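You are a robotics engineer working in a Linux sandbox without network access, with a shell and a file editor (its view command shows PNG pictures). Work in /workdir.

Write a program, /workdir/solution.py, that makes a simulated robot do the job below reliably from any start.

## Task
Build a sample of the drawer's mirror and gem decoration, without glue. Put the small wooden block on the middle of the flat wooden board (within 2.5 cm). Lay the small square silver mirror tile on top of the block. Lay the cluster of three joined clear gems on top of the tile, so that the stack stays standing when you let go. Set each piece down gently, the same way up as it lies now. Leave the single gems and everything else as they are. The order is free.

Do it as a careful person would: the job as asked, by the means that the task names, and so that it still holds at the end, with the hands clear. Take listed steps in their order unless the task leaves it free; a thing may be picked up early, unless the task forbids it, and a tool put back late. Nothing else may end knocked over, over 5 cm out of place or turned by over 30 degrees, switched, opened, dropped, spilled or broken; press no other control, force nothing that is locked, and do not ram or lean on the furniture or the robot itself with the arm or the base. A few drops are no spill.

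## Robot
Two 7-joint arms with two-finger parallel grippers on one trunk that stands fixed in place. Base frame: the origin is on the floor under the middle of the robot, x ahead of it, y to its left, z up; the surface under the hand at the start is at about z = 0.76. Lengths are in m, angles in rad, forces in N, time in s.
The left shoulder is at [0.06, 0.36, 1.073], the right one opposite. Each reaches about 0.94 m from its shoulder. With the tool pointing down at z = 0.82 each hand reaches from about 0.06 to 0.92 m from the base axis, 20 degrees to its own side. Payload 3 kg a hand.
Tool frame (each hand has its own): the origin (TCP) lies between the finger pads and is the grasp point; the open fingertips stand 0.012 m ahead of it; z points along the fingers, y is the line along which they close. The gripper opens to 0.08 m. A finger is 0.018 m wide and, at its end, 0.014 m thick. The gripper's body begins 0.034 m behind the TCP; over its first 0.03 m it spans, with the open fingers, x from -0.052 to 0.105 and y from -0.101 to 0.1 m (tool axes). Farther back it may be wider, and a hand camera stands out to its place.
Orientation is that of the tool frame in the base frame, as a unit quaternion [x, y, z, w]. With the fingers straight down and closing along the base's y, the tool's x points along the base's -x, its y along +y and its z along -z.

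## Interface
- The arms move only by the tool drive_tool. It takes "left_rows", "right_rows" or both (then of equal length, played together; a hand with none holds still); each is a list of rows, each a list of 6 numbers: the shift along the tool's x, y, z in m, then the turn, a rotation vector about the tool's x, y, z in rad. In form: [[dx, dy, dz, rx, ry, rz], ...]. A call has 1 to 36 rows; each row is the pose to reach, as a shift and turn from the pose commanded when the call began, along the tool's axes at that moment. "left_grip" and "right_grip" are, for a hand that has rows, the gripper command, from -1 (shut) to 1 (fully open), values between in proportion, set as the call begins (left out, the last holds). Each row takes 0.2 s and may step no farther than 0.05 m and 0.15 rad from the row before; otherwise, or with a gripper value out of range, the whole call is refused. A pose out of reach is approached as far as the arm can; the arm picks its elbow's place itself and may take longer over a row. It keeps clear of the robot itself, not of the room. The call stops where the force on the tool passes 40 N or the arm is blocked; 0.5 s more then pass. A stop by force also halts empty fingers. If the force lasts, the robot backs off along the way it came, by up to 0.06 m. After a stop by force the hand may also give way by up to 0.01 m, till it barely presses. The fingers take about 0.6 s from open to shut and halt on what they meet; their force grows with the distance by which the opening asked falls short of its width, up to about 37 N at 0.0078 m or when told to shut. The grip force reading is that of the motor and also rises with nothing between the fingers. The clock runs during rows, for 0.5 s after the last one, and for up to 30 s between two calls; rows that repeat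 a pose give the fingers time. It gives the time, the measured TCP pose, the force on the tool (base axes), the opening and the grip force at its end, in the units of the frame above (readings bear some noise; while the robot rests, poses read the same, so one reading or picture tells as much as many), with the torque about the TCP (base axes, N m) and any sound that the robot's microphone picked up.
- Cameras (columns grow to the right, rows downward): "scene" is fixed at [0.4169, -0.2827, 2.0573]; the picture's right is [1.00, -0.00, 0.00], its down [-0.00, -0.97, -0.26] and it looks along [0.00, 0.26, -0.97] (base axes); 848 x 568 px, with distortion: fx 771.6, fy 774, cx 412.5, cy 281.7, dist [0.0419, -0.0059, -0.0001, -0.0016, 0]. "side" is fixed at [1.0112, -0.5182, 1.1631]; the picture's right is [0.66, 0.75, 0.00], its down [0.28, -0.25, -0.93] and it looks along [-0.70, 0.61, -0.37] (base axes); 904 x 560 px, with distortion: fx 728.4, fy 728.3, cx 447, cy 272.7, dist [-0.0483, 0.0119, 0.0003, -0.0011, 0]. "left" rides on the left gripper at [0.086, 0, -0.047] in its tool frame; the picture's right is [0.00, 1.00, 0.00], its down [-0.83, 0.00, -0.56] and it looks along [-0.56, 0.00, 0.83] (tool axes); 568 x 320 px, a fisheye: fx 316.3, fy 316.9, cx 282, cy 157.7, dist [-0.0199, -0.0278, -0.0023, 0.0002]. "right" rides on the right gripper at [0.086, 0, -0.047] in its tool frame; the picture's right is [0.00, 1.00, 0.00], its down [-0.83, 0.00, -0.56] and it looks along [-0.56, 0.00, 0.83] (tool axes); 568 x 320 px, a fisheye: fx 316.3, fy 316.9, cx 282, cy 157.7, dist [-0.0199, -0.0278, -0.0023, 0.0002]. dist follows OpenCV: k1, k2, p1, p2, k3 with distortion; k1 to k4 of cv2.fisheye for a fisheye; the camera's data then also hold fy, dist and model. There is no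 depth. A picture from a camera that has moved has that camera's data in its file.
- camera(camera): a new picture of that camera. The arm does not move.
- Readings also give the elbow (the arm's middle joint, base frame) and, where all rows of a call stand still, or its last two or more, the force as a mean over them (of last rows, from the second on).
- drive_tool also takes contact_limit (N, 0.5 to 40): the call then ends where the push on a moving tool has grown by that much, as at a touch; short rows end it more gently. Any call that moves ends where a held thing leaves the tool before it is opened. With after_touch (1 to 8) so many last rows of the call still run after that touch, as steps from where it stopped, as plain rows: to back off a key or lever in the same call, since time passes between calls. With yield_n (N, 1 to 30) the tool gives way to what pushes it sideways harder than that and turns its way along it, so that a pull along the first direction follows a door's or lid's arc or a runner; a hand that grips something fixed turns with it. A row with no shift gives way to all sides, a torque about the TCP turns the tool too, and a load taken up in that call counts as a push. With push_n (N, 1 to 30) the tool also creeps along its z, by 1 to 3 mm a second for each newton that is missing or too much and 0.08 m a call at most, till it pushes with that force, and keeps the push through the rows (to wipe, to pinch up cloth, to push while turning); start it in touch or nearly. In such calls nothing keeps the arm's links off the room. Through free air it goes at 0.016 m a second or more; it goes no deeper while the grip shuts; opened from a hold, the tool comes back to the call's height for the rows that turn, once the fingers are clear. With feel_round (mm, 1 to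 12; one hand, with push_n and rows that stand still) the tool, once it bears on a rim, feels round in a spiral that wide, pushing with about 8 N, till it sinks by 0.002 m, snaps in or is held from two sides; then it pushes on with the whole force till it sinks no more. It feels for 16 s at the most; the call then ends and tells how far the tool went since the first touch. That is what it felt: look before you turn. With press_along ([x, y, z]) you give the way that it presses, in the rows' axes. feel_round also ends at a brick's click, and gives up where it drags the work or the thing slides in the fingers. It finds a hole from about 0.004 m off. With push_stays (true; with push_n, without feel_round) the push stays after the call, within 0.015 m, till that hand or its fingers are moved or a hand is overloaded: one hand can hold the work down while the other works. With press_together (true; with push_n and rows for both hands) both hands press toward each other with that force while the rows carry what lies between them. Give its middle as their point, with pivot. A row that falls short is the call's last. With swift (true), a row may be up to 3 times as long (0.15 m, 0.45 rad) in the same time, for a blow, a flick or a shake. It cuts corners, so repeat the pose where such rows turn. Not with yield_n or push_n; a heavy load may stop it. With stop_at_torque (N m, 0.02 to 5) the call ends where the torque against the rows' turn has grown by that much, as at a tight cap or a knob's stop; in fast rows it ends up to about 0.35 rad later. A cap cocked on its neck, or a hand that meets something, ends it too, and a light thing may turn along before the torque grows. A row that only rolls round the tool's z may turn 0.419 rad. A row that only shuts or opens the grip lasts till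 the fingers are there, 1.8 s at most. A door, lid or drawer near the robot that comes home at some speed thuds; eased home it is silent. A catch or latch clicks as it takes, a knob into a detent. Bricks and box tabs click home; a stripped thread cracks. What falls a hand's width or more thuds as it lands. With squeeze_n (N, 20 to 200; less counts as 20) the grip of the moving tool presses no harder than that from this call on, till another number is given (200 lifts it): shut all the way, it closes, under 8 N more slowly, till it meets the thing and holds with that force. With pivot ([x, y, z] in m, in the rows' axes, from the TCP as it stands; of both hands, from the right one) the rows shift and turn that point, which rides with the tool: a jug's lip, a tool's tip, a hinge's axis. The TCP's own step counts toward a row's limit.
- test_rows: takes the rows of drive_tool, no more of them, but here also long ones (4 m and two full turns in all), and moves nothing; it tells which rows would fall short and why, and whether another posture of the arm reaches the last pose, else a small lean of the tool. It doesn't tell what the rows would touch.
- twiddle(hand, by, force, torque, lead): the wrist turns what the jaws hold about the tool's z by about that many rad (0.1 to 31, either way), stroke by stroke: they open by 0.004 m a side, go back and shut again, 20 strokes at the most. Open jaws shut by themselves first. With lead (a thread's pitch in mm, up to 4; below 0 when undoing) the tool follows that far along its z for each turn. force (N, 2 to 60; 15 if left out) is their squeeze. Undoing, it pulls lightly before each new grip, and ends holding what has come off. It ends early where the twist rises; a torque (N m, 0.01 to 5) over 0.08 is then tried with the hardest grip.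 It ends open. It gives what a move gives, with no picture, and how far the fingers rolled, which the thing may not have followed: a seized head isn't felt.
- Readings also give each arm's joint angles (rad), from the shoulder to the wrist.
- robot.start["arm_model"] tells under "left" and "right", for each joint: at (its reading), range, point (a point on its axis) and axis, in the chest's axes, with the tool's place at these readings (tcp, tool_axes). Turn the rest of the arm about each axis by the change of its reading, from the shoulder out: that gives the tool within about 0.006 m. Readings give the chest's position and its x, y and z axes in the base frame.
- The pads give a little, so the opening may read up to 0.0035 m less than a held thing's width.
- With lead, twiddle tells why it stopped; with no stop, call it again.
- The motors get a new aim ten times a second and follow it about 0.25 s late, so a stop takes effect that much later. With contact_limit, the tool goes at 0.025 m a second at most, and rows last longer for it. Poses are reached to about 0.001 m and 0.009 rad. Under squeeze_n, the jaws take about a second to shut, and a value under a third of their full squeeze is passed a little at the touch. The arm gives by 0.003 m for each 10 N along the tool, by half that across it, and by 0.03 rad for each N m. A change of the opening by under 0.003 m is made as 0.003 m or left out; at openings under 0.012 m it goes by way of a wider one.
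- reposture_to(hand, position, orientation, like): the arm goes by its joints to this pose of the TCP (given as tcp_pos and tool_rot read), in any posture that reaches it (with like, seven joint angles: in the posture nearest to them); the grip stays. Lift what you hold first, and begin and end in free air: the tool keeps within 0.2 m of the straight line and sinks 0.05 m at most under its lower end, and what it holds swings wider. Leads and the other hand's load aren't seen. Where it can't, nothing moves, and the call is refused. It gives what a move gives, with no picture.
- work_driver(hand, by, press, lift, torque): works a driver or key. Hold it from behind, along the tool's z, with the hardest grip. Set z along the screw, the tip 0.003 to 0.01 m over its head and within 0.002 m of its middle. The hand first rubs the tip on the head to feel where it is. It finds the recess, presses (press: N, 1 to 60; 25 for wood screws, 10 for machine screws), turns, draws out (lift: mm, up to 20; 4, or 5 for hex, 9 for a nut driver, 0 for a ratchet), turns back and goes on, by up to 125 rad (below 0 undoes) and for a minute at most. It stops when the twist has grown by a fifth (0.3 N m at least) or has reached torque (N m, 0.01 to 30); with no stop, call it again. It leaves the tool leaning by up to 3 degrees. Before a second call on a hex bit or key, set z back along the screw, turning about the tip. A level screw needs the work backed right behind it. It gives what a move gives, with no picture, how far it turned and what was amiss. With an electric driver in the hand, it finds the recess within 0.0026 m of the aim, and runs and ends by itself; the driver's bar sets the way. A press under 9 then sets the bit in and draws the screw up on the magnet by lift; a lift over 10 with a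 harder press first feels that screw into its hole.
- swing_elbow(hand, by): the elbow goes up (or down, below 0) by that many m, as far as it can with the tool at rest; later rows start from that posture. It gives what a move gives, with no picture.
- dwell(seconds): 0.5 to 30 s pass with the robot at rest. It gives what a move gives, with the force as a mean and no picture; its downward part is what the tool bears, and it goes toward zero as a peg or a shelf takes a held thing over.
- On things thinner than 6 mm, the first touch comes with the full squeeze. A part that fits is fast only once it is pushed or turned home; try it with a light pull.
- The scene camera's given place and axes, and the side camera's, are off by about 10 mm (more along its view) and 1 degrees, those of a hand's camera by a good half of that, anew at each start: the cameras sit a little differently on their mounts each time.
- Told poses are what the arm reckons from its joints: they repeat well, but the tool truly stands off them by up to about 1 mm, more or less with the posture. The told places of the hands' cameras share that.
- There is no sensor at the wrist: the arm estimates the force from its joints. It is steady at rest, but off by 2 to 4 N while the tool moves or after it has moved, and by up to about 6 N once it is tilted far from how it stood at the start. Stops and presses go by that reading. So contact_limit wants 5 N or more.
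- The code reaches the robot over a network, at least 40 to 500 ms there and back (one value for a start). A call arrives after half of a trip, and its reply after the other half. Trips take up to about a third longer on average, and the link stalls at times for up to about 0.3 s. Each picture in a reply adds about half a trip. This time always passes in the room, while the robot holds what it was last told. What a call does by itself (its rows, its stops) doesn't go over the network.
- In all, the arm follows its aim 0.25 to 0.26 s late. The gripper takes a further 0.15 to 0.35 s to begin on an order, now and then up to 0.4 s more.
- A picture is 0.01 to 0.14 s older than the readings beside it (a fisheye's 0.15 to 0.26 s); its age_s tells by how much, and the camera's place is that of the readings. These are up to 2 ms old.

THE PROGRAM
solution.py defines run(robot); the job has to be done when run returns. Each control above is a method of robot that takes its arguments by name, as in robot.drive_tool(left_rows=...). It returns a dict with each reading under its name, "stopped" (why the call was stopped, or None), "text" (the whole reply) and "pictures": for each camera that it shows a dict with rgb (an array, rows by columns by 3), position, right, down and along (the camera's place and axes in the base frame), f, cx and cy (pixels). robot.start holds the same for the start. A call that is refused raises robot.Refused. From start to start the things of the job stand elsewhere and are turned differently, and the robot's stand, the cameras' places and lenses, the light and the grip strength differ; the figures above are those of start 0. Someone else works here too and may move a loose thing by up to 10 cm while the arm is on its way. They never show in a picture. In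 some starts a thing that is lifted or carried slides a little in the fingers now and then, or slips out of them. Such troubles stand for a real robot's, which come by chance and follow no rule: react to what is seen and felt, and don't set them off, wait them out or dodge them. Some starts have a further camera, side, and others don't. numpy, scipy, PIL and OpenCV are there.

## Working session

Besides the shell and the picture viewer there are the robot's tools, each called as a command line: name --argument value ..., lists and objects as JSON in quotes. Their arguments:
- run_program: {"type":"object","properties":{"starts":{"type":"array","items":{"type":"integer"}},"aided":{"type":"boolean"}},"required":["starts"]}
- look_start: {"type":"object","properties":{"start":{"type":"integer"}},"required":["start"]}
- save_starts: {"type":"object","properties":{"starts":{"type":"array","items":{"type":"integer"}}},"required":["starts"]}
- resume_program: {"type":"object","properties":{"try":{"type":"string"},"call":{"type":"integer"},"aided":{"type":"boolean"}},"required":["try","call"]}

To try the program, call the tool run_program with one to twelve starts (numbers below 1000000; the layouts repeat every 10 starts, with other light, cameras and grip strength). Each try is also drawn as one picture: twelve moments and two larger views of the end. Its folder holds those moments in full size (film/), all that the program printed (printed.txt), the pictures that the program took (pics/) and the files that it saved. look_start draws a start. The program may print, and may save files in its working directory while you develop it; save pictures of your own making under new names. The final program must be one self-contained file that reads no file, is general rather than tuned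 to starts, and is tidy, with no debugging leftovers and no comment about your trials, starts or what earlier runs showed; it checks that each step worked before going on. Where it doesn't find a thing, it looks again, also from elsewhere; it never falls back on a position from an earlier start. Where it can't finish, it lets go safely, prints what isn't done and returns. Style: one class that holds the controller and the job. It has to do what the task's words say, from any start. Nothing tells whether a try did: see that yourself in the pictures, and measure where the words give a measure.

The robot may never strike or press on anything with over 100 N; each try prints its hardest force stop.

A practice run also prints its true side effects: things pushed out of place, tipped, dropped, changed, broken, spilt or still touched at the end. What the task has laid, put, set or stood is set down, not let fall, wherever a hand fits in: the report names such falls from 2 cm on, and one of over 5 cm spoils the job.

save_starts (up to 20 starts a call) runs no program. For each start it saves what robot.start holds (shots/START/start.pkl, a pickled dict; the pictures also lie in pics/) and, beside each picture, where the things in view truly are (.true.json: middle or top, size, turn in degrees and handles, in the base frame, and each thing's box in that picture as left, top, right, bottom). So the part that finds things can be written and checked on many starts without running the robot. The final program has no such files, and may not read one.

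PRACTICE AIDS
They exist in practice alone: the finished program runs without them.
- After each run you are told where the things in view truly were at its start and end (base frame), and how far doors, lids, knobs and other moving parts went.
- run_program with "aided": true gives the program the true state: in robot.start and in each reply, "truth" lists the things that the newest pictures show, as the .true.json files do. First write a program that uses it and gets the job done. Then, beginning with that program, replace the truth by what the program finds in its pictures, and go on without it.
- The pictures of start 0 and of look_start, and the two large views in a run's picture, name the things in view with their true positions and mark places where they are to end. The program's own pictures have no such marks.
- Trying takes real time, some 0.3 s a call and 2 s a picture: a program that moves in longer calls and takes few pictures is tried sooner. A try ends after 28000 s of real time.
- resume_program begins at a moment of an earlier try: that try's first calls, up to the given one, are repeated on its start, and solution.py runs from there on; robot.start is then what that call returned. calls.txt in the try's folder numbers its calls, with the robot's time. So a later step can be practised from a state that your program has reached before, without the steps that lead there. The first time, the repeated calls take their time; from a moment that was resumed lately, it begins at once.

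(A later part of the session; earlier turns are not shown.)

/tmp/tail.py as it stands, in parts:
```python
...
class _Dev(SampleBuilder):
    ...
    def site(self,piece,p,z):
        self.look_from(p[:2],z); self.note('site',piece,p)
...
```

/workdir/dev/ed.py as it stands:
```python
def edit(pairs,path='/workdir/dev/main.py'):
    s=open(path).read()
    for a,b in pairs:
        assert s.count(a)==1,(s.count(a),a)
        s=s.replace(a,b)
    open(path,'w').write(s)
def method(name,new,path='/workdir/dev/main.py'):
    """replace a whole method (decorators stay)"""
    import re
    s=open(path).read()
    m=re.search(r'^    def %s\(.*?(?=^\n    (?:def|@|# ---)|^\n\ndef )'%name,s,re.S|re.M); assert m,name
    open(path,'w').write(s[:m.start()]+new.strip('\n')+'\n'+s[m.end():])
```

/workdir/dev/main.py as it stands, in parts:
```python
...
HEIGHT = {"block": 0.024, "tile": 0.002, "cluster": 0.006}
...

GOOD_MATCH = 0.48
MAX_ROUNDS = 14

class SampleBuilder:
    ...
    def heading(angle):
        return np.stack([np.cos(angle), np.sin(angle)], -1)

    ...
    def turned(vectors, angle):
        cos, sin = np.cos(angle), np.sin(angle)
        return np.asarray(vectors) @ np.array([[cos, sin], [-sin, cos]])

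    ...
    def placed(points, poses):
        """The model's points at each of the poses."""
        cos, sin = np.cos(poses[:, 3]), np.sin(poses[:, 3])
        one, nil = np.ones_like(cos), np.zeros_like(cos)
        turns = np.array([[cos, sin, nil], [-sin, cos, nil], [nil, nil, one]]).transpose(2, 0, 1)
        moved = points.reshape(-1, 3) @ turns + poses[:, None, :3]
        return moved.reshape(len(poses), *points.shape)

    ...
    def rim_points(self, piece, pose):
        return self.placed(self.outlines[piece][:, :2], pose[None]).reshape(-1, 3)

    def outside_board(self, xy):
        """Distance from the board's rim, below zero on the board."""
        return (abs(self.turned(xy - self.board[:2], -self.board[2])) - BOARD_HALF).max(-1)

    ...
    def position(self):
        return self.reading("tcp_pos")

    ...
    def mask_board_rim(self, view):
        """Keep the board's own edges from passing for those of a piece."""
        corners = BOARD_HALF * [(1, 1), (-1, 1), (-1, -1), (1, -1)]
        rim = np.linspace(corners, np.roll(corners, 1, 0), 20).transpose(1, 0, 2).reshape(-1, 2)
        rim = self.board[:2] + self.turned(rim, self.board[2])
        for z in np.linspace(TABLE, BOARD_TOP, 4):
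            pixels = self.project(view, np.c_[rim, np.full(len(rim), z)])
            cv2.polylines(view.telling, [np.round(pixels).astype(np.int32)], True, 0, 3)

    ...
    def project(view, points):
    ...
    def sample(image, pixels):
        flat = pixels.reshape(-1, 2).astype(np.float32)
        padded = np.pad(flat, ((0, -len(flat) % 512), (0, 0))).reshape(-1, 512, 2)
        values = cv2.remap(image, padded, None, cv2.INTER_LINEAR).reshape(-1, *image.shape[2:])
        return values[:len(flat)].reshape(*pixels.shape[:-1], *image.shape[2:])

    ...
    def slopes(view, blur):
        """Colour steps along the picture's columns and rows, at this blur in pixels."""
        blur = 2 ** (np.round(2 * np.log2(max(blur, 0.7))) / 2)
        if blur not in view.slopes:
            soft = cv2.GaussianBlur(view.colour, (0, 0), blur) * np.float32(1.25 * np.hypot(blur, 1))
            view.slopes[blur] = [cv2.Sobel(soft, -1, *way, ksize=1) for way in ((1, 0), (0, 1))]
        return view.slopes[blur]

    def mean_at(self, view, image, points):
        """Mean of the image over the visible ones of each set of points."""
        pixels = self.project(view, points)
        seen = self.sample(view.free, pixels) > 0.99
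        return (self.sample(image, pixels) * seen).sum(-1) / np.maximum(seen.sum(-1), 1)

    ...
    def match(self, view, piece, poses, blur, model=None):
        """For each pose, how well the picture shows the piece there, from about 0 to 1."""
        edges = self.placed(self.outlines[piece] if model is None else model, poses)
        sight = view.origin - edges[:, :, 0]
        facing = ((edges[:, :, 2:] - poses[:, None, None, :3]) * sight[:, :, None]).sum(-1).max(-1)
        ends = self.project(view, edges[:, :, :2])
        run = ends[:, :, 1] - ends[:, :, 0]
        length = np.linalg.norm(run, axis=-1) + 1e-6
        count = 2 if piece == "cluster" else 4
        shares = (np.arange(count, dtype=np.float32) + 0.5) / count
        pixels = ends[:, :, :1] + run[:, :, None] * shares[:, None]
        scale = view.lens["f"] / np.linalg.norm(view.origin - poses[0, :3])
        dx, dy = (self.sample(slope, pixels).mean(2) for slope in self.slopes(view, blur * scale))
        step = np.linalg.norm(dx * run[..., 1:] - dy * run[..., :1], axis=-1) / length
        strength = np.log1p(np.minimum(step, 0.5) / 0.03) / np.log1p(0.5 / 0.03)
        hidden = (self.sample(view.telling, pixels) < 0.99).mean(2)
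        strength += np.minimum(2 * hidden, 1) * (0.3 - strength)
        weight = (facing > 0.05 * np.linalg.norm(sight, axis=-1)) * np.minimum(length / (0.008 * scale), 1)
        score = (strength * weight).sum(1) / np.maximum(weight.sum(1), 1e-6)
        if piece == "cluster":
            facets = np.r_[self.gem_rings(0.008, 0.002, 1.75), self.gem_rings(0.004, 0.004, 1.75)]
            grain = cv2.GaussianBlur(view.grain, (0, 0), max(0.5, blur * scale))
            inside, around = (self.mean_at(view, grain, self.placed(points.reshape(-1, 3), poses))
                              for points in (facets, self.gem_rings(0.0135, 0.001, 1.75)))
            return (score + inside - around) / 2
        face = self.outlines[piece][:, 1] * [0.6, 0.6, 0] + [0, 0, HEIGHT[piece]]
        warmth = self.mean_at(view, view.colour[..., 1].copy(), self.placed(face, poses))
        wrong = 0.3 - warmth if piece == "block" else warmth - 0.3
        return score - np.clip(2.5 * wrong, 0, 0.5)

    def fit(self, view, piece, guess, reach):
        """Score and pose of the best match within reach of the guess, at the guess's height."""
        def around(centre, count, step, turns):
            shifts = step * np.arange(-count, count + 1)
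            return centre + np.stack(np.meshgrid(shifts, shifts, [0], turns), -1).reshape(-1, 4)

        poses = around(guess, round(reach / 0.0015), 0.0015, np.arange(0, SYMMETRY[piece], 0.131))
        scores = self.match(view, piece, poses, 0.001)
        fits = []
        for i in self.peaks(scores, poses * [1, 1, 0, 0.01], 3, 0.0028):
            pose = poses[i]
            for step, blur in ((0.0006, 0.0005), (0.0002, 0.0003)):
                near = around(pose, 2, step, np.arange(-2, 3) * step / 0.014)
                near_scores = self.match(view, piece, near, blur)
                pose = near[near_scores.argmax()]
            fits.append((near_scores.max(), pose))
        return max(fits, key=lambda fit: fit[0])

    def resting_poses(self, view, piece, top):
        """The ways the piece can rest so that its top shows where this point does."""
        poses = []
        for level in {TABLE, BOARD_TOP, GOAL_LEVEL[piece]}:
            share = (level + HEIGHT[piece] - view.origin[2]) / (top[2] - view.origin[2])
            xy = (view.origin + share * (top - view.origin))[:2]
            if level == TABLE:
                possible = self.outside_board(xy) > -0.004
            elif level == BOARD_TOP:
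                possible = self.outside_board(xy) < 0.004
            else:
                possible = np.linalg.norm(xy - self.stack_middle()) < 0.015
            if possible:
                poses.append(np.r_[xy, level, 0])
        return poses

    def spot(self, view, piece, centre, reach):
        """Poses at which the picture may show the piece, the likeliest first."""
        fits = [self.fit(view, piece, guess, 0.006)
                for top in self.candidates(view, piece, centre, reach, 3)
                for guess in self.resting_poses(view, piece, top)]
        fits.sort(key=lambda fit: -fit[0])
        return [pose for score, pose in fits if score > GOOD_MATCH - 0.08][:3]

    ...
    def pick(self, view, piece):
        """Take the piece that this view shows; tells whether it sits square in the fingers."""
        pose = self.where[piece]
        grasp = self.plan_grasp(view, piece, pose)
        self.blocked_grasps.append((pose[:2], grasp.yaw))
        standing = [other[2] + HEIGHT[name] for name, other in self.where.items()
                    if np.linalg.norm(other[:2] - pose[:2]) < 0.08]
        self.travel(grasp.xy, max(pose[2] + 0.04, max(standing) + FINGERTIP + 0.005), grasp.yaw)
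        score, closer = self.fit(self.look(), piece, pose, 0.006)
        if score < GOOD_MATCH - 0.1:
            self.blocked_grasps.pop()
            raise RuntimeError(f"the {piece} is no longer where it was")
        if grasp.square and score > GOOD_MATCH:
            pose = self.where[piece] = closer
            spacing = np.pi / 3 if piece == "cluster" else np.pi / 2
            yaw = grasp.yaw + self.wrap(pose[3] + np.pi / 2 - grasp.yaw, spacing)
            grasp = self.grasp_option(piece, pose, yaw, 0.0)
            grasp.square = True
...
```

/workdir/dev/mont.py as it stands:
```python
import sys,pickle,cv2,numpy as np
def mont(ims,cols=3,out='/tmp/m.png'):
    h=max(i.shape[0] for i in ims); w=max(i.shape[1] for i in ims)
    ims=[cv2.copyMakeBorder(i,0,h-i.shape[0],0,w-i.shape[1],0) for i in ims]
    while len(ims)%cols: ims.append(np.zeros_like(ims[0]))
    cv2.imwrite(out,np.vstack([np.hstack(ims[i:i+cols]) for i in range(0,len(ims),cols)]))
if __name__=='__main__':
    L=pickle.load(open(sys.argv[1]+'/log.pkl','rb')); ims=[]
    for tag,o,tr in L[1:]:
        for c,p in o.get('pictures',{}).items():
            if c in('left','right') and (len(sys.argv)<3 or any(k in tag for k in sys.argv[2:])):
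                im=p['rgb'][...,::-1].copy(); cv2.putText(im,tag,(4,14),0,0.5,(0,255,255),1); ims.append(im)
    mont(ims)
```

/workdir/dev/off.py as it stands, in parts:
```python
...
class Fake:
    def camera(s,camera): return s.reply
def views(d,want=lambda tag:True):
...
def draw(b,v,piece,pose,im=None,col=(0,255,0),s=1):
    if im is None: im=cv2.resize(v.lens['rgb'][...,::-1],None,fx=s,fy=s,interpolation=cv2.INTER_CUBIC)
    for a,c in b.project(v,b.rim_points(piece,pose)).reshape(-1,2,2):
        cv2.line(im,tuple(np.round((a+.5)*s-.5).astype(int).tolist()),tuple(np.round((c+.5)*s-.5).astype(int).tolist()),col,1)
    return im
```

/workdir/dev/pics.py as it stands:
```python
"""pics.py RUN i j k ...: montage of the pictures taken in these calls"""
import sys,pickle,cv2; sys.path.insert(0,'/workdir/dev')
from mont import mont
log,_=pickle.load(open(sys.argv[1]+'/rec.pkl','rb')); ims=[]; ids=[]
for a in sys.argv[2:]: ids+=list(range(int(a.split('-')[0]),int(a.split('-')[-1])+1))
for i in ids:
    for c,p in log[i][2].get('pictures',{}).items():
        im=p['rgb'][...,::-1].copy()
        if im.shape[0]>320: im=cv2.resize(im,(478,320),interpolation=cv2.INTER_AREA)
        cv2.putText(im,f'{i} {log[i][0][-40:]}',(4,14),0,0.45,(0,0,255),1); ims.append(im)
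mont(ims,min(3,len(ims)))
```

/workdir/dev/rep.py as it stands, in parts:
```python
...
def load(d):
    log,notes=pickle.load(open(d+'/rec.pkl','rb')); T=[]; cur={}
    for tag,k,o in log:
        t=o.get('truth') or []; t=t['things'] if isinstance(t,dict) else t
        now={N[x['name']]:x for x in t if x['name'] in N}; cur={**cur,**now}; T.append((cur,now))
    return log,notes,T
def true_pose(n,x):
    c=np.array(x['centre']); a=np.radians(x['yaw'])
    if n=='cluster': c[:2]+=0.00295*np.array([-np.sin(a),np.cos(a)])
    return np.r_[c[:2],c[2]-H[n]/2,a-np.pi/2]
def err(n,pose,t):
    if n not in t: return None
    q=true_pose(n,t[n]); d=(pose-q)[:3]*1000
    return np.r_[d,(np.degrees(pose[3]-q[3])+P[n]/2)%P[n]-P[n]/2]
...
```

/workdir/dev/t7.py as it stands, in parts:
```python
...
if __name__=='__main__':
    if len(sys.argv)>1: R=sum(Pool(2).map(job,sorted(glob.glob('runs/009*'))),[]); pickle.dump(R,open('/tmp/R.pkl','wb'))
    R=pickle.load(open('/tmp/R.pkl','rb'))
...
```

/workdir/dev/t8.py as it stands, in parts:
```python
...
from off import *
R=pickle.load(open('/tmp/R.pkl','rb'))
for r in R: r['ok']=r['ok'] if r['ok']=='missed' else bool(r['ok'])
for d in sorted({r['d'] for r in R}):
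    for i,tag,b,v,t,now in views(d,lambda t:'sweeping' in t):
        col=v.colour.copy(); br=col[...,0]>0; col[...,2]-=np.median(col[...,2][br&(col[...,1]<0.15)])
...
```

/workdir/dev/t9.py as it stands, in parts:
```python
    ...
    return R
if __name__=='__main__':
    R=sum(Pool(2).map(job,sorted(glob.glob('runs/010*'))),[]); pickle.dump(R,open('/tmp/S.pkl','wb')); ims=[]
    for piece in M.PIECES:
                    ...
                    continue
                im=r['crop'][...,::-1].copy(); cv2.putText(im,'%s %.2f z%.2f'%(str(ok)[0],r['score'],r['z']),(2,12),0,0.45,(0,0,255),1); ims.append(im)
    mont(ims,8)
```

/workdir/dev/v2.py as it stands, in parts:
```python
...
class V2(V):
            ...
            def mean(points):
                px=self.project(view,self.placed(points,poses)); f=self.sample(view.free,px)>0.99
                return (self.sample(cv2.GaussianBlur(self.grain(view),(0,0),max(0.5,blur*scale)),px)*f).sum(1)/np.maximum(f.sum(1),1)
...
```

View /tmp/m.png

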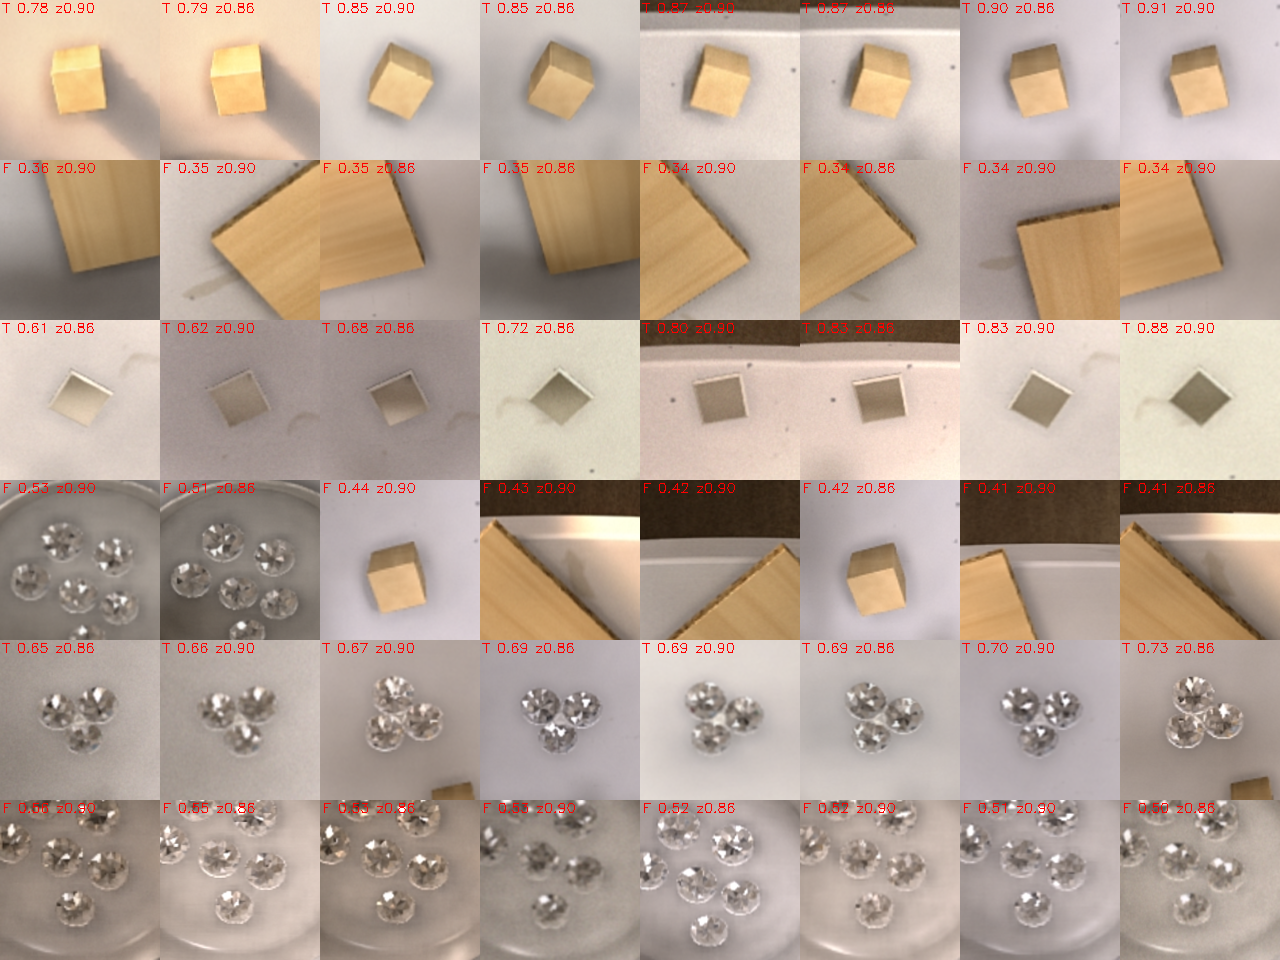

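```bash
cd /workdir; python - <<'E'
import sys; sys.path.insert(0,'dev')
from ed import *
edit([('''            fits.append((near_scores.max(), pose))
        return max(fits, key=lambda fit: fit[0])
''','''            fits.append((near_scores.max(), pose))
        score, pose = max(fits, key=lambda fit: fit[0])
        from_afar = view.origin[2] - pose[2] > 0.13
        return score - from_afar * self.doubt(view, piece, pose), pose

    def doubt(self, view, piece, pose):
        """How much speaks for a look-alike: clutter around it, or a pattern on a plain face."""
        busy = np.linalg.norm(np.hypot(*self.slopes(view, 1.0)), axis=2)
        around = view.telling.copy()
        for name, known in [*self.where.items(), (piece, pose)]:
            hull = cv2.convexHull(np.round(self.project(view, self.rim_points(name, known))).astype(np.int32))
            cv2.fillConvexPoly(around, hull, 0)
            cv2.polylines(around, [hull], True, 0, 5)
        radii = np.linspace(0, 0.014, 5) + (0.026 if piece == "cluster" else 0.021)
        ring = (radii[:, None, None] * self.heading(np.arange(36) * np.pi / 18)).reshape(-1, 2)
        pixels = self.project(view, pose[:3] + np.pad(ring, ((0, 0), (0, 1))))
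        seen = self.sample(around, pixels) > 0.99
        clutter = (self.sample(busy, pixels)[seen] > 0.12).sum() / max(seen.sum(), 1)
        pattern = 0.0
        if piece != "cluster":
            face = self.placed(self.face_points(piece), pose[None])
            pattern = self.mean_at(view, (busy > 0.15).astype(np.float32), face)[0]
        return 1.2 * max(clutter - 0.05, 0) + 0.6 * max(pattern - 0.2, 0)
'''),
('''        face = self.outlines[piece][:, 1] * [0.6, 0.6, 0] + [0, 0, HEIGHT[piece]]
        warmth = self.mean_at(view, view.colour[..., 1].copy(), self.placed(face, poses))
''','''        face = self.placed(self.face_points(piece), poses)
        warmth = self.mean_at(view, view.colour[..., 1].copy(), face)
'''),
('''    def outside_board(self, xy):''','''    def face_points(self, piece):
        return self.outlines[piece][:, 1] * [0.6, 0.6, 0] + [0, 0, HEIGHT[piece]]

    def outside_board(self, xy):'''),
('GOOD_MATCH = 0.48\n','GOOD_MATCH, FAINT_MATCH = 0.48, 0.37\n'),
('if score > GOOD_MATCH - 0.08][:3]','if score > FAINT_MATCH][:3]'),
('if score < GOOD_MATCH - 0.1:','if score < FAINT_MATCH:'),
])
E
cat > dev/t10.py <<'E'
import sys; sys.path.insert(0,'/workdir/dev')
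from off import *
from multiprocessing import Pool
cv2.setNumThreads(1)
R0=pickle.load(open('/tmp/R.pkl','rb'))
def job(d):
    R=[]; log,notes,T=load(d); site={n[0]:n[2:] for n in notes if n[1]=='site'}
    for i,tag,b,v,t,now in views(d,lambda t:'site' in t or 'sweeping' in t):
        L=[site[i]] if i in site else [(r['piece'],r['pose']) for r in R0 if r['d']==d and r['i']==i and r['score']>0.37]
        for piece,g in L:
            sc,p=b.fit(v,piece,np.r_[g[:3],0],0.009 if i in site else 0.003); e=err(piece,p,t); ok=bool(e is not None and np.hypot(*e[:2])<15)
            s=v.lens['f']/np.linalg.norm(v.origin-p[:3]); n=int(0.08*s); px=b.project(v,p[:3]+[0,0,M.HEIGHT[piece]/2])
            crop=cv2.resize(cv2.getRectSubPix(v.lens['rgb'],(n,n),tuple(map(float,px))),(160,160),interpolation=cv2.INTER_CUBIC)
            R.append(dict(d=d,i=i,piece=piece,ok=ok,score=sc,pose=p,crop=crop,z=round(b.position[2],2)))
    return R
if __name__=='__main__':
    R=sum(Pool(2).map(job,sorted(glob.glob('runs/010*')+glob.glob('runs/009*'))),[]); pickle.dump(R,open('/tmp/S.pkl','wb')); ims=[]
    for piece in M.PIECES:
        for hi in (True,False):
            for ok in (True,False):
                print(piece,'high' if hi else 'low',ok,np.array(sorted([r['score'] for r in R if r['piece']==piece and (r['z']>.92)==hi and r['ok']==ok],reverse=not ok)[:14]))
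        for ok in (True,False):
            for r in sorted([r for r in R if r['piece']==piece and r['ok']==ok],key=lambda r:r['score']*(1 if ok else -1))[:8]:
                im=r['crop'][...,::-1].copy(); cv2.putText(im,'%s %.2f z%.2f'%(str(ok)[0],r['score'],r['z']),(2,12),0,0.45,(0,0,255),1); ims.append(im)
    mont(ims,8)
E
time python dev/t10.py
```

```text
block high True [-0.12  0.18  0.36  0.41  0.52  0.55  0.58  0.65  0.66  0.67  0.67  0.68  0.69  0.74]
block high False [0.58 0.54 0.49 0.47 0.47 0.45 0.45 0.45 0.44 0.43 0.43 0.43 0.43 0.42]
block low True [0.74 0.75 0.78 0.79 0.85 0.85 0.9  0.91]
block low False [0.34 0.34 0.34 0.32 0.31 0.31 0.3  0.26 0.24 0.24 0.23 0.22 0.22 0.21]
tile high True [0.41 0.42 0.44 0.45 0.45 0.45 0.47 0.48 0.53 0.54 0.55 0.58 0.63 0.68]
tile high False [0.66 0.56 0.55 0.53 0.53 0.52 0.51 0.5  0.5  0.49 0.48 0.48 0.46 0.46]
tile low True [0.61 0.62 0.68 0.69 0.72 0.77 0.83 0.88 0.91 0.97]
tile low False [0.39 0.31 0.31 0.3  0.29 0.29 0.29 0.28 0.27 0.23 0.22 0.2 ]
cluster high True [0.59 0.59 0.61 0.63 0.64 0.66 0.68 0.68 0.68 0.69 0.7  0.7  0.71 0.71]
cluster high False [0.55 0.51 0.5  0.47 0.44 0.44 0.44 0.43 0.43 0.43 0.43 0.43 0.43 0.43]
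cluster low True [0.65 0.66 0.67 0.68 0.68 0.69 0.69 0.69 0.7  0.73]
cluster low False [0.42 0.4  0.39 0.39 0.37 0.36 0.36 0.36 0.35 0.33 0.33 0.32 0.32 0.3 ]
real	0m48.975s
user	1m31.121s
sys	0m1.258s
```

View /tmp/m.png

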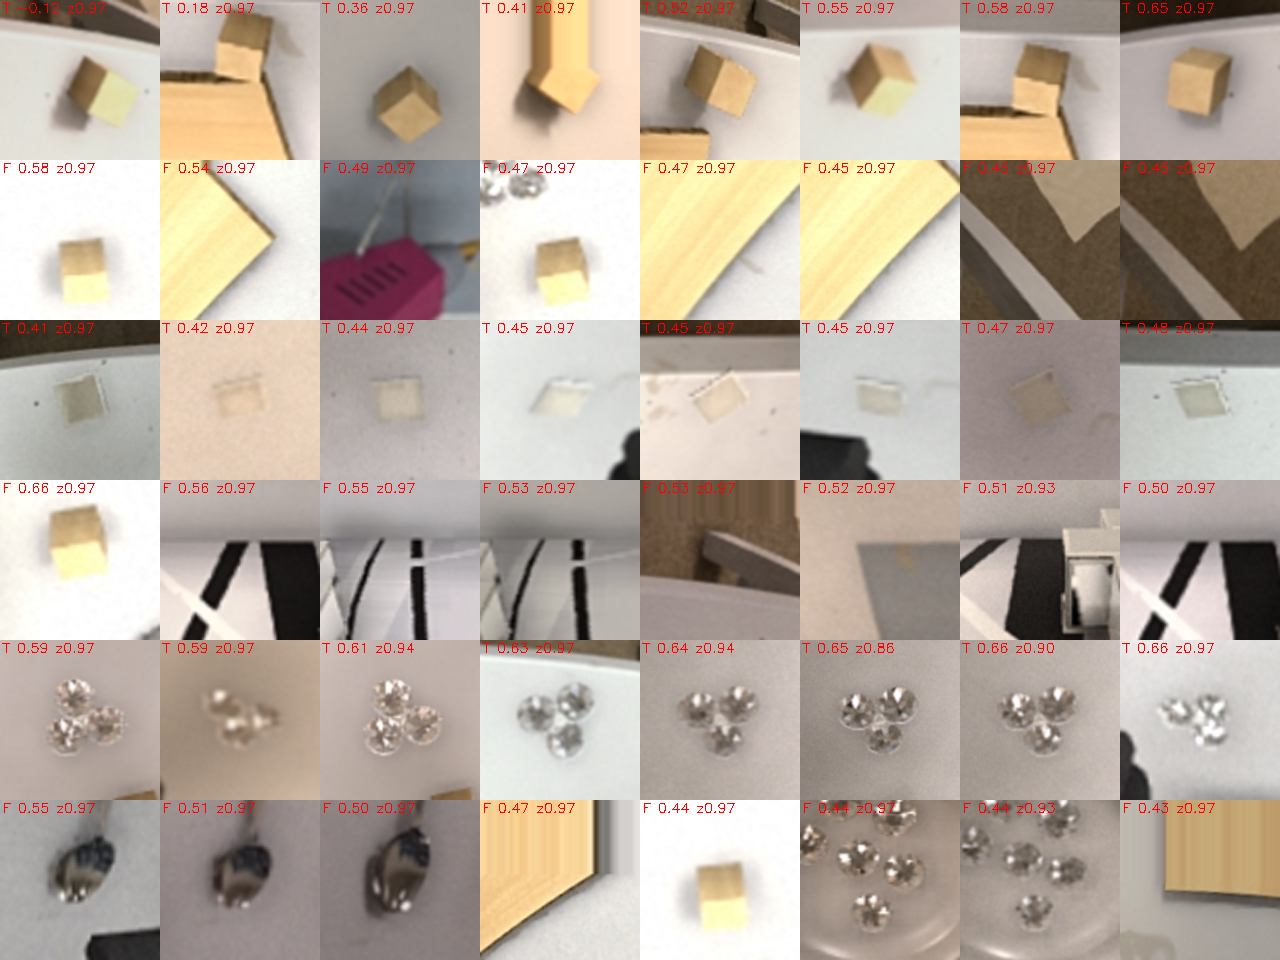

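```bash
cd /workdir; for d in runs/009* runs/010*; do echo $d $(python dev/rep.py $d | grep -o 'cal .*'); done; cat > dev/t11.py <<'E'
import sys; sys.path.insert(0,'/workdir/dev')
from off import *
from multiprocessing import Pool
cv2.setNumThreads(1)
def job(d):
    R=[]
    for i,tag,b,v,t,now in views(d,lambda t:True):
        if v.camera not in b.mounts or 'board' not in t: continue
        rgb=v.lens['rgb'].astype(np.float32)
        def col(pts):
            px=b.project(v,pts); s=b.sample(v.free,px)>0.99
            if s.mean()<0.5 or s.sum()<8: return None
            return np.median(b.sample(rgb,px)[s],0),np.median(b.sample(v.colour,px)[s],0)
        g=np.dstack(np.meshgrid(np.linspace(-.09,.09,12),np.linspace(-.045,.045,8))).reshape(-1,2)
        c=col(np.c_[b.board[:2]+b.turned(g,b.board[2]),np.full(len(g),M.BOARD_TOP)])
        if c: R.append((d,v.camera,i,'board',*c))
        for piece in('block','tile'):
            if piece in now and not any(k in tag for k in('carry','pick')):
                p=true_pose(piece,t[piece])
                if piece=='block' and 'tile' in t and t['tile']['centre'][2]>0.78: continue
                if piece=='tile' and 'cluster' in t and t['cluster']['centre'][2]>0.78: continue
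                if np.linalg.norm(p[:2]-b.position[:2])>0.12: continue
                c=col(b.placed(b.face_points(piece),p[None])[0])
                if c: R.append((d,v.camera,i,piece,*c))
    return R
R=sum(Pool(2).map(job,sorted(glob.glob('runs/010*')+glob.glob('runs/009*')+glob.glob('runs/008*'))),[])
for key in sorted({r[:2] for r in R}):
    s=key[0][5:]+' '+key[1][0]
    for n in('board','block','tile'):
        S=[r for r in R if r[:2]==key and r[3]==n]
        if S: C=np.array([r[5] for r in S]); s+=' | %s %s w%.2f-%.2f g%.2f'%(n,np.median([r[4] for r in S],0).astype(int),C[:,1].min(),C[:,1].max(),np.median(C[:,2]))
    print(s)
E
python dev/t11.py
```

```text
runs/009_start10 cal right True err [ 1. -1.4] cal left False
runs/009_start11 cal left True err [ 0.1 -1. ] cal right True err [1.3 1.1]
runs/009_start12 cal left True err [0.5 0.1] cal right False cal right False cal right False
runs/009_start13 cal left True err [0.2 2.2] cal right True err [-1.6 0.8]
runs/009_start14 cal left True err [ 1.7 -1.9] cal right True err [1.1 0.8]
runs/009_start15 cal left True err [0.1 0.8] cal right True err [-0.9 -1. ]
runs/009_start16 cal left True err [-0.1 -1. ] cal right True err [1.2 0.9]
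runs/009_start17 cal left True err [-0.5 -0.6] cal right False cal right False cal right False
runs/009_start18 cal left True err [-0.1 -1. ] cal right True err [0.2 0.2]
runs/009_start19 cal left True err [ 0.9 -0.6] cal right True err [0.3 1.8]
runs/010_start20 cal left True err [-0. 0.8] cal right True err [-1.8 -0.2]
runs/010_start23 cal left True err [-0.4 0.8] cal right True err [-0.5 -1.1]
runs/010_start26 cal left True err [ 0.9 -0.1] cal right True err [-0.9 1.3]
runs/010_start28 cal left True err [ 1.2 -0.4] cal right True err [-1.1 0.9]
runs/010_start29 cal left True err [0.5 0.6] cal right True err [-1.6 0.3]
008_start2 l | board [197 159 101] w0.49-0.58 g0.10 | block [251 241 168] w0.29-0.51 g0.13
008_start2 r | board [228 182 119] w0.43-0.48 g0.09 | block [231 190 128] w0.41-0.43 g0.09 | tile [132 119  96] w0.11-0.29 g0.05
008_start4 l | board [199 157 105] w0.47-0.51 g0.06 | block [201 163 116] w0.42-0.46 g0.06
008_start4 r | board [208 168 114] w0.44-0.49 g0.08 | block [212 175 122] w0.37-0.43 g0.07 | tile [166 153 132] w0.12-0.20 g0.03
009_start10 r | board [236 207 148] w0.42-0.47 g0.09
009_start11 l | board [194 157 106] w0.38-0.48 g0.08 | block [189 158 112] w0.40-0.40 g0.07
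009_start11 r | board [249 198 131] w0.33-0.46 g0.08 | tile [148 126 101] w0.16-0.16 g0.03
009_start12 l | board [238 211 141] w0.27-0.49 g0.11 | block [227 185 129] w0.40-0.40 g0.06
009_start13 l | board [252 211 147] w0.26-0.50 g0.09 | block [210 181 134] w0.41-0.41 g0.07
009_start13 r | board [210 182 130] w0.39-0.48 g0.09 | tile [149 144 127] w0.16-0.16 g0.05
009_start14 l | board [220 185 129] w0.33-0.49 g0.08 | block [236 200 149] w0.41-0.41 g0.06
009_start14 r | board [202 166 118] w0.45-0.48 g0.07 | tile [156 145 130] w0.11-0.16 g0.02
009_start15 l | board [218 177 122] w0.42-0.51 g0.07 | block [230 203 149] w0.30-0.43 g0.08
009_start15 r | board [238 189 130] w0.42-0.55 g0.07 | block [249 210 152] w0.37-0.38 g0.07
009_start16 l | board [225 170 105] w0.41-0.66 g0.09 | block [255 216 143] w0.33-0.33 g0.11
009_start16 r | board [207 159 100] w0.46-0.55 g0.08 | tile [126 107  84] w0.19-0.19 g0.04
009_start17 l | board [233 190 135] w0.34-0.52 g0.07 | block [217 181 133] w0.43-0.43 g0.06
009_start18 l | board [218 170 120] w0.45-0.47 g0.04 | block [182 146 106] w0.42-0.42 g0.04
009_start18 r | board [186 151 106] w0.46-0.49 g0.06 | tile [172 158 144] w0.14-0.14 g0.01
009_start19 l | board [193 153 101] w0.46-0.51 g0.07 | block [217 179 130] w0.40-0.40 g0.06
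009_start19 r | board [212 170 116] w0.45-0.50 g0.06 | tile [116 103  86] w0.20-0.20 g0.02
010_start20 l | board [182 139  88] w0.44-0.51 g0.08 | block [251 205 132] w0.34-0.52 g0.11
010_start20 r | board [179 141  92] w0.38-0.48 g0.08 | tile [75 66 51] w0.05-0.13 g0.04
010_start23 l | board [232 180 122] w0.49-0.56 g0.06 | block [193 154 106] w0.45-0.51 g0.06
010_start23 r | board [254 228 154] w0.37-0.51 g0.13 | tile [156 133 111] w0.16-0.25 g0.01
010_start26 l | board [199 162 112] w0.45-0.54 g0.07 | block [238 203 148] w0.35-0.41 g0.08
010_start26 r | board [199 156 108] w0.47-0.51 g0.05 | tile [141 125 110] w0.15-0.19 g-0.00
010_start28 l | board [254 229 167] w0.28-0.46 g0.10 | block [237 195 147] w0.38-0.42 g0.04
010_start28 r | board [208 165 110] w0.47-0.54 g0.08 | tile [155 139 118] w0.14-0.21 g0.03
010_start29 l | board [213 169 114] w0.47-0.56 g0.07 | block [248 209 150] w0.38-0.39 g0.07
010_start29 r | board [194 157 100] w0.38-0.50 g0.10 | tile [138 127 104] w0.15-0.20 g0.05
```

```bash
cd /workdir; python - <<'E'
import pickle,numpy as np
R=pickle.load(open('/tmp/S.pkl','rb'))
for r in R:
    if not r['ok'] and r['score']>0.46 and r['piece']=='block' or (r['piece']=='tile' and r['score']>.6 and not r['ok']): print(r['d'],r['i'],r['piece'],r['score'],r['pose'])
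E
python dev/rep.py runs/009_start14 -a -t 20 36 | cut -c1-250; python - <<'E'
import sys; sys.path.insert(0,'/workdir/dev')
from off import *
ims=[]
for i,tag,b,v,t,now in views('runs/009_start14',lambda t:'sweeping' in t):
    if 24<=i<=34:
        im=v.lens['rgb'][...,::-1].copy(); im[v.telling<1]//=2
        for p in M.PIECES: draw(b,v,p,true_pose(p,t[p]),im)
        cv2.putText(im,f'{i} age {v.lens.get("age_s")}',(4,14),0,0.45,(0,0,255),1); ims.append(im)
mont(ims,3)
E
```

```text
runs/009_start10 123 block 0.4883962556421562 [ 0.82391639 -0.39793302  0.76        0.72642857]
runs/009_start13 27 block 0.47342192191173094 [0.61227538 0.13978195 0.76       0.131     ]
runs/009_start13 27 tile 0.658568813637359 [0.658862   0.14245349 0.76       0.262     ]
runs/009_start14 26 block 0.583853832288007 [0.63624648 0.17215165 0.76       0.131     ]
runs/009_start14 28 block 0.5389904436663924 [0.59486149 0.03980491 0.76       0.68357143]
runs/009_start14 28 block 0.4722013688412819 [ 0.64911186 -0.02470839  0.769       0.77171429]
21 sweeping/travel/move l t44.2 [0.3002, 0.3995, 0.9702] w0.0801 g0.0 F0.8
23 sweeping/travel/move l t46.5 [0.46, 0.4006, 0.9701] w0.0801 g0.0 F0.9
25 sweeping/travel/move l t49.3 [0.4615, 0.1298, 0.9692] w0.0801 g0.1 F0.8
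27 sweeping/travel/move l t51.5 [0.6198, 0.1316, 0.9687] w0.0801 g0.1 F0.4
29 sweeping/travel/move l t54.4 [0.6212, 0.3999, 0.97] w0.0801 g0.0 F1.6
31 sweeping/travel/move l t56.7 [0.76, 0.3589, 0.9703] w0.0801 g0.1 F0.2
33 sweeping/travel/move l t59.3 [0.7605, 0.1304, 0.97] w0.0801 g0.0 F0.4
35 park/travel/move l t61.1 [0.7605, 0.1309, 1.0505] w0.0801 g0.1 F0.0
36 park/travel/move l t65.3 [0.2992, 0.5499, 1.0491] w0.0801 g0.0 F2.8
```

View /tmp/m.png

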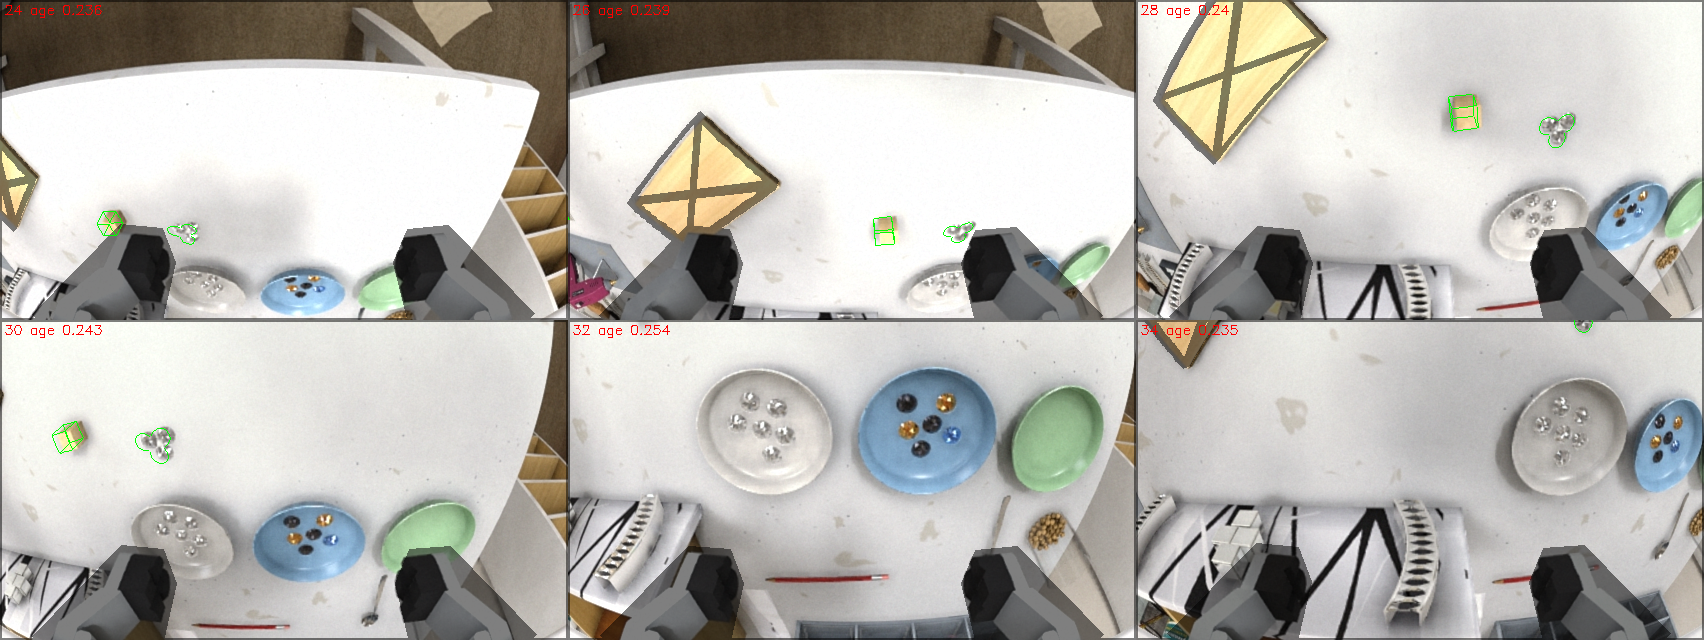

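```bash
cd /workdir; python - <<'E'
import sys; sys.path.insert(0,'dev')
from ed import *
edit([('np.roll(corners, 1, 0)','np.roll(corners, -1, 0)')])
E
cat dev/t6.py; python dev/t6.py 'runs/009_start14'; python dev/rep.py runs/009_start14 0 20 -a | cut -c1-200; python dev/pics.py runs/009_start14 1-19
```

```text
# recalibrate offline on all recorded calibration series
import sys; sys.path.insert(0,'/workdir/dev')
from off import *
for d in sorted(sum([glob.glob(p) for p in sys.argv[1:]],[])):
    log,notes,T=load(d); series=[]; cur=[]
    for i,(tag,k,o) in enumerate(log):
        if 'time_s' in o: st=o
        if 'camera' in k:
            if 'calibrate' in tag: cur.append((k['camera'],o,st,T[i][0]))
            if len(cur)==4: series.append(cur); cur=[]
    for S in series:
        r=Fake(); r.start=log[0][2]; b=M.SampleBuilder(r); b.hand=S[0][0]; it=iter(S); sup=[]
        def lf(*a):
            c,o,st,t=next(it); b.readings=st; r.reply=o; return b.look()
        b.look_from=lf; fb=b.fit_board
        def fb2(v,p): q=fb(v,p); sup.append(int(q[1].sum())); return q
        b.fit_board=fb2
        t=S[-1][3]['board']; ok=b.calibrate(np.r_[t['centre'][:2],np.radians(t['yaw'])]+0.01)
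        m=b.mounts.get(b.hand)
        print(d[-7:],b.hand,ok,sup,*((np.degrees(m[:3]).round(1),(m[3:]*1000).round(),'err',((b.board[:2]-t['centre'][:2])*1000).round(1)) if ok else ()))
start14 left True [108, 88, 107, 95] [ 0.7 -0.4  0.3] [-1.  6. -1.] err [ 1.6 -1.9]
start14 right True [106, 87, 112, 91] [-0.4 -0.1 -0.4] [4. 0. 1.] err [1.1 0.8]
1 park/travel/move r t3.2 [0.2996, -0.5498, 1.0495] w0.0801 g0.0 F-1.0
2 survey/park/travel/move l t4.4 [0.5063, 0.2468, 1.0503] w0.0801 g0.1 F-0.2
3 survey/park/travel/move l t7.4 [0.2994, 0.5495, 1.0497] w0.0801 g0.0 F1.5
5 find_board/travel/move l t13.5 [0.5778, -0.0767, 0.9735] w0.0801 g0.1 F0.6
7 find_board/calibrate/travel/move l t15.5 [0.5772, -0.0641, 0.9738] w0.0801 g0.1 F1.5
8 find_board/calibrate/travel/move l t17.5 [0.5763, -0.0646, 0.9499] w0.0801 g0.2 F2.4
10 find_board/calibrate/travel/move l t21.1 [0.5955, -0.0461, 0.9503] w0.0801 g0.1 F1.6
11 find_board/calibrate/travel/move l t22.9 [0.5952, -0.0466, 0.9296] w0.0801 g0.0 F2.6
13 find_board/calibrate/travel/move l t28.1 [0.5999, -0.0702, 0.9298] w0.0801 g0.1 F0.9
15 find_board/calibrate/travel/move l t31.8 [0.6125, -0.0732, 0.9298] w0.0801 g0.0 F1.7
16 find_board/calibrate/travel/move l t35.6 [0.6121, -0.0726, 0.8597] w0.0801 g0.0 F2.7
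17 find_board/calibrate cal left True err [ 1.7 -1.9]
18 sweeping/travel/move l t38.0 [0.6127, -0.0725, 0.971] w0.0801 g0.0 F-0.2
19 sweeping/travel/move l t41.0 [0.2999, 0.1299, 0.9695] w0.0801 g0.1 F0.9
```

View /tmp/m.png

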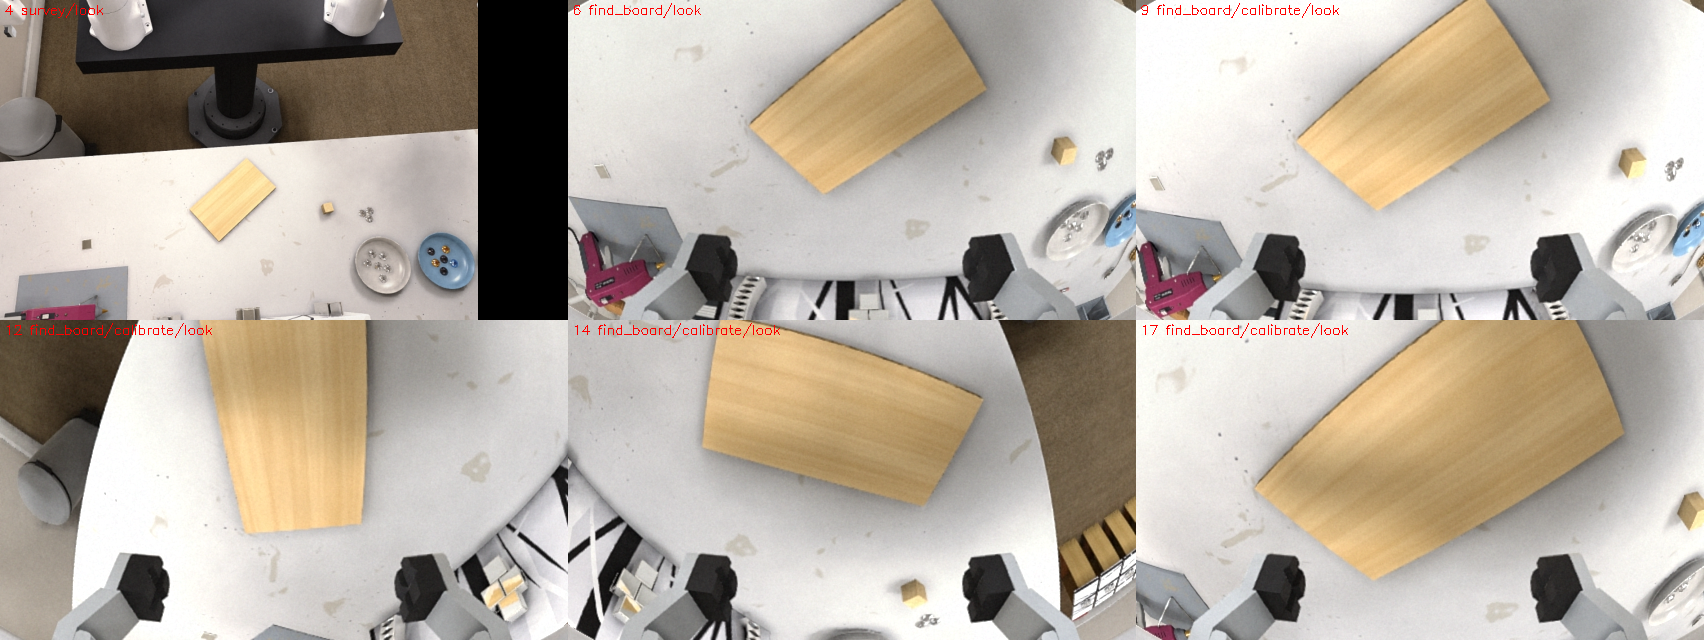

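```bash
cd /workdir; python dev/rep.py runs/008_start4 -t | grep -E 'cluster|f:c' | cut -c1-220 | head; python - <<'E'
import sys; sys.path.insert(0,'/workdir/dev')
from off import *
for i,tag,b,v,t,now in views('runs/009_start14',lambda t:'sweeping' in t):
    if i in(26,28,30):
        q=true_pose('cluster',t['cluster']); s,p=b.fit(v,'cluster',q,0.009); print(i,t['cluster'],s,err('cluster',p,t))
E
```

```text
0 start |block ([0.661, 0.171, 0.772], -172.0, 0) |board ([0.616, -0.062, 0.764], -51.0, 0) |tile ([0.701, -0.425, 0.761], -85.0, 0) |cluster ([0.684, 0.273, 0.763], 104.0, 0)
237 find f:c 0.79(-1.1 0.4 0 1°) f:c 0.69(far) f:c 0.53(far)
239 find/confirm f:c 0.78(-0.9 0.2 0 0°)
242 find/confirm f:c 0.73(-0.3 0.2 0 0°)
245 pick f:c 0.66(-0.5 0.4 0 1°)
250 pick/set_opening |cluster ([0.685, 0.273, 0.764], 106.0, 1)
251 carry_to_stack/move_piece/move |cluster ([0.685, 0.273, 0.779], 106.0, 1)
252 carry_to_stack/move_piece/move |cluster ([0.659, -0.002, 0.78], 121.0, 1)
254 carry_to_stack/move_piece/move |cluster ([0.659, -0.002, 0.803], 121.0, 1)
255 carry_to_stack/move_piece/move |cluster ([0.618, -0.062, 0.804], 121.0, 1)
26 {'name': 'gem cluster', 'centre': [0.684, 0.273, 0.763], 'size': [0.04, 0.038, 0.006], 'yaw': 104.0, 'tilt': 0, 'foot_top_z': [0.76, 0.766]} 0.7610930293274137 [-2.8  3.7  0.   0. ]
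28 {'name': 'gem cluster', 'centre': [0.684, 0.273, 0.763], 'size': [0.04, 0.038, 0.006], 'yaw': 104.0, 'tilt': 0, 'foot_top_z': [0.76, 0.766]} 0.688853680546224 [-2.6   1.5   0.    2.46]
30 {'name': 'gem cluster', 'centre': [0.684, 0.273, 0.763], 'size': [0.04, 0.038, 0.006], 'yaw': 104.0, 'tilt': 0, 'foot_top_z': [0.76, 0.766]} 0.777315104015158 [-2.4   6.2   0.    0.82]
```

```bash
cd /workdir; cat > dev/t12.py <<'E'
import sys; sys.path.insert(0,'/workdir/dev')
from off import *
for d in sorted(sum([glob.glob(p) for p in sys.argv[1:]],[])):
  for i,tag,b,v,t,now in views(d,lambda t:'sweeping' in t or 'site' in t):
    if v.camera not in b.mounts: continue
    s=''
    for piece in M.PIECES:
        if piece not in now: continue
        q=true_pose(piece,t[piece]); rel=q[:2]-b.position[:2]
        if not(-0.05<rel[0]<0.2 and abs(rel[1])<0.2): continue
        sc,p=b.fit(v,piece,q,0.009)
        if sc>0.45: s+=f' {piece[0]} rel{rel.round(2)} {sc:.2f} {err(piece,p,t)[:2].round(1)}'
    if s: print(d[-7:],i,v.camera[0],b.position.round(2),s)
E
python dev/t12.py 'runs/009_start1[3456]'
```

```text
start13 27 l [0.46 0.13 0.97]  b rel[0.18 0.01] 0.78 [-1.9  1.3] c rel[ 0.12 -0.02] 0.82 [-1.7  1.3]
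start13 29 l [0.62 0.13 0.97]  b rel[0.01 0.01] 0.92 [0.  1.9] c rel[-0.04 -0.02] 0.76 [0.  1.3]
start13 55 r [ 0.3  -0.4   0.97]  t rel[ 0.14 -0.08] 0.49 [0.  1.9]
start14 26 l [0.46 0.13 0.97]  b rel[0.2  0.04] 0.66 [-2.4  4.9]
start14 28 l [0.62 0.13 0.97]  b rel[0.04 0.04] 0.85 [-0.7  3. ] c rel[0.06 0.14] 0.69 [-2.6  1.5]
start14 30 l [0.62 0.4  0.97]  c rel[ 0.06 -0.13] 0.78 [-2.4  6.2]
start15 21 l [0.3  0.13 0.97]  b rel[ 0.14 -0.1 ] 0.62 [-0.6  0.9] c rel[0.17 0.01] 0.78 [-1.7  1.1]
start15 27 l [0.46 0.13 0.97]  b rel[-0.02 -0.1 ] 0.68 [0.4 0.2] c rel[0.01 0.01] 0.76 [-0.4  0.4]
start15 53 r [ 0.3  -0.13  0.97]  b rel[0.14 0.16] 0.71 [-5.8  0.4] t rel[ 0.13 -0.12] 0.54 [2.  1.3]
start15 55 r [ 0.3  -0.4   0.97]  t rel[0.13 0.15] 0.45 [-3.7  0.2]
start15 57 r [ 0.46 -0.4   0.97]  t rel[-0.03  0.15] 0.58 [-4.5 -3. ]
start15 59 r [ 0.46 -0.13  0.97]  b rel[-0.02  0.16] 0.51 [-5.3 -1.7] t rel[-0.03 -0.12] 0.74 [ 3.  -2.4]
start16 24 l [0.46 0.4  0.97]  b rel[0.1 0.1] 0.82 [ 0.2 -1.3] c rel[ 0.04 -0.11] 0.78 [-0.2 -1.1]
start16 26 l [0.46 0.13 0.97]  c rel[0.04 0.16] 0.83 [-0.8 -1.7]
start16 52 r [ 0.3  -0.13  0.97]  t rel[ 0.2  -0.09] 0.63 [2.6 4.1]
start16 54 r [ 0.3  -0.4   0.97]  t rel[0.2  0.18] 0.68 [-2.4  4.5]
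start16 56 r [ 0.46 -0.4   0.97]  t rel[0.04 0.18] 0.59 [-1.1  0. ]
start16 58 r [ 0.46 -0.13  0.97]  t rel[ 0.04 -0.09] 0.70 [3.7 1.2]
```

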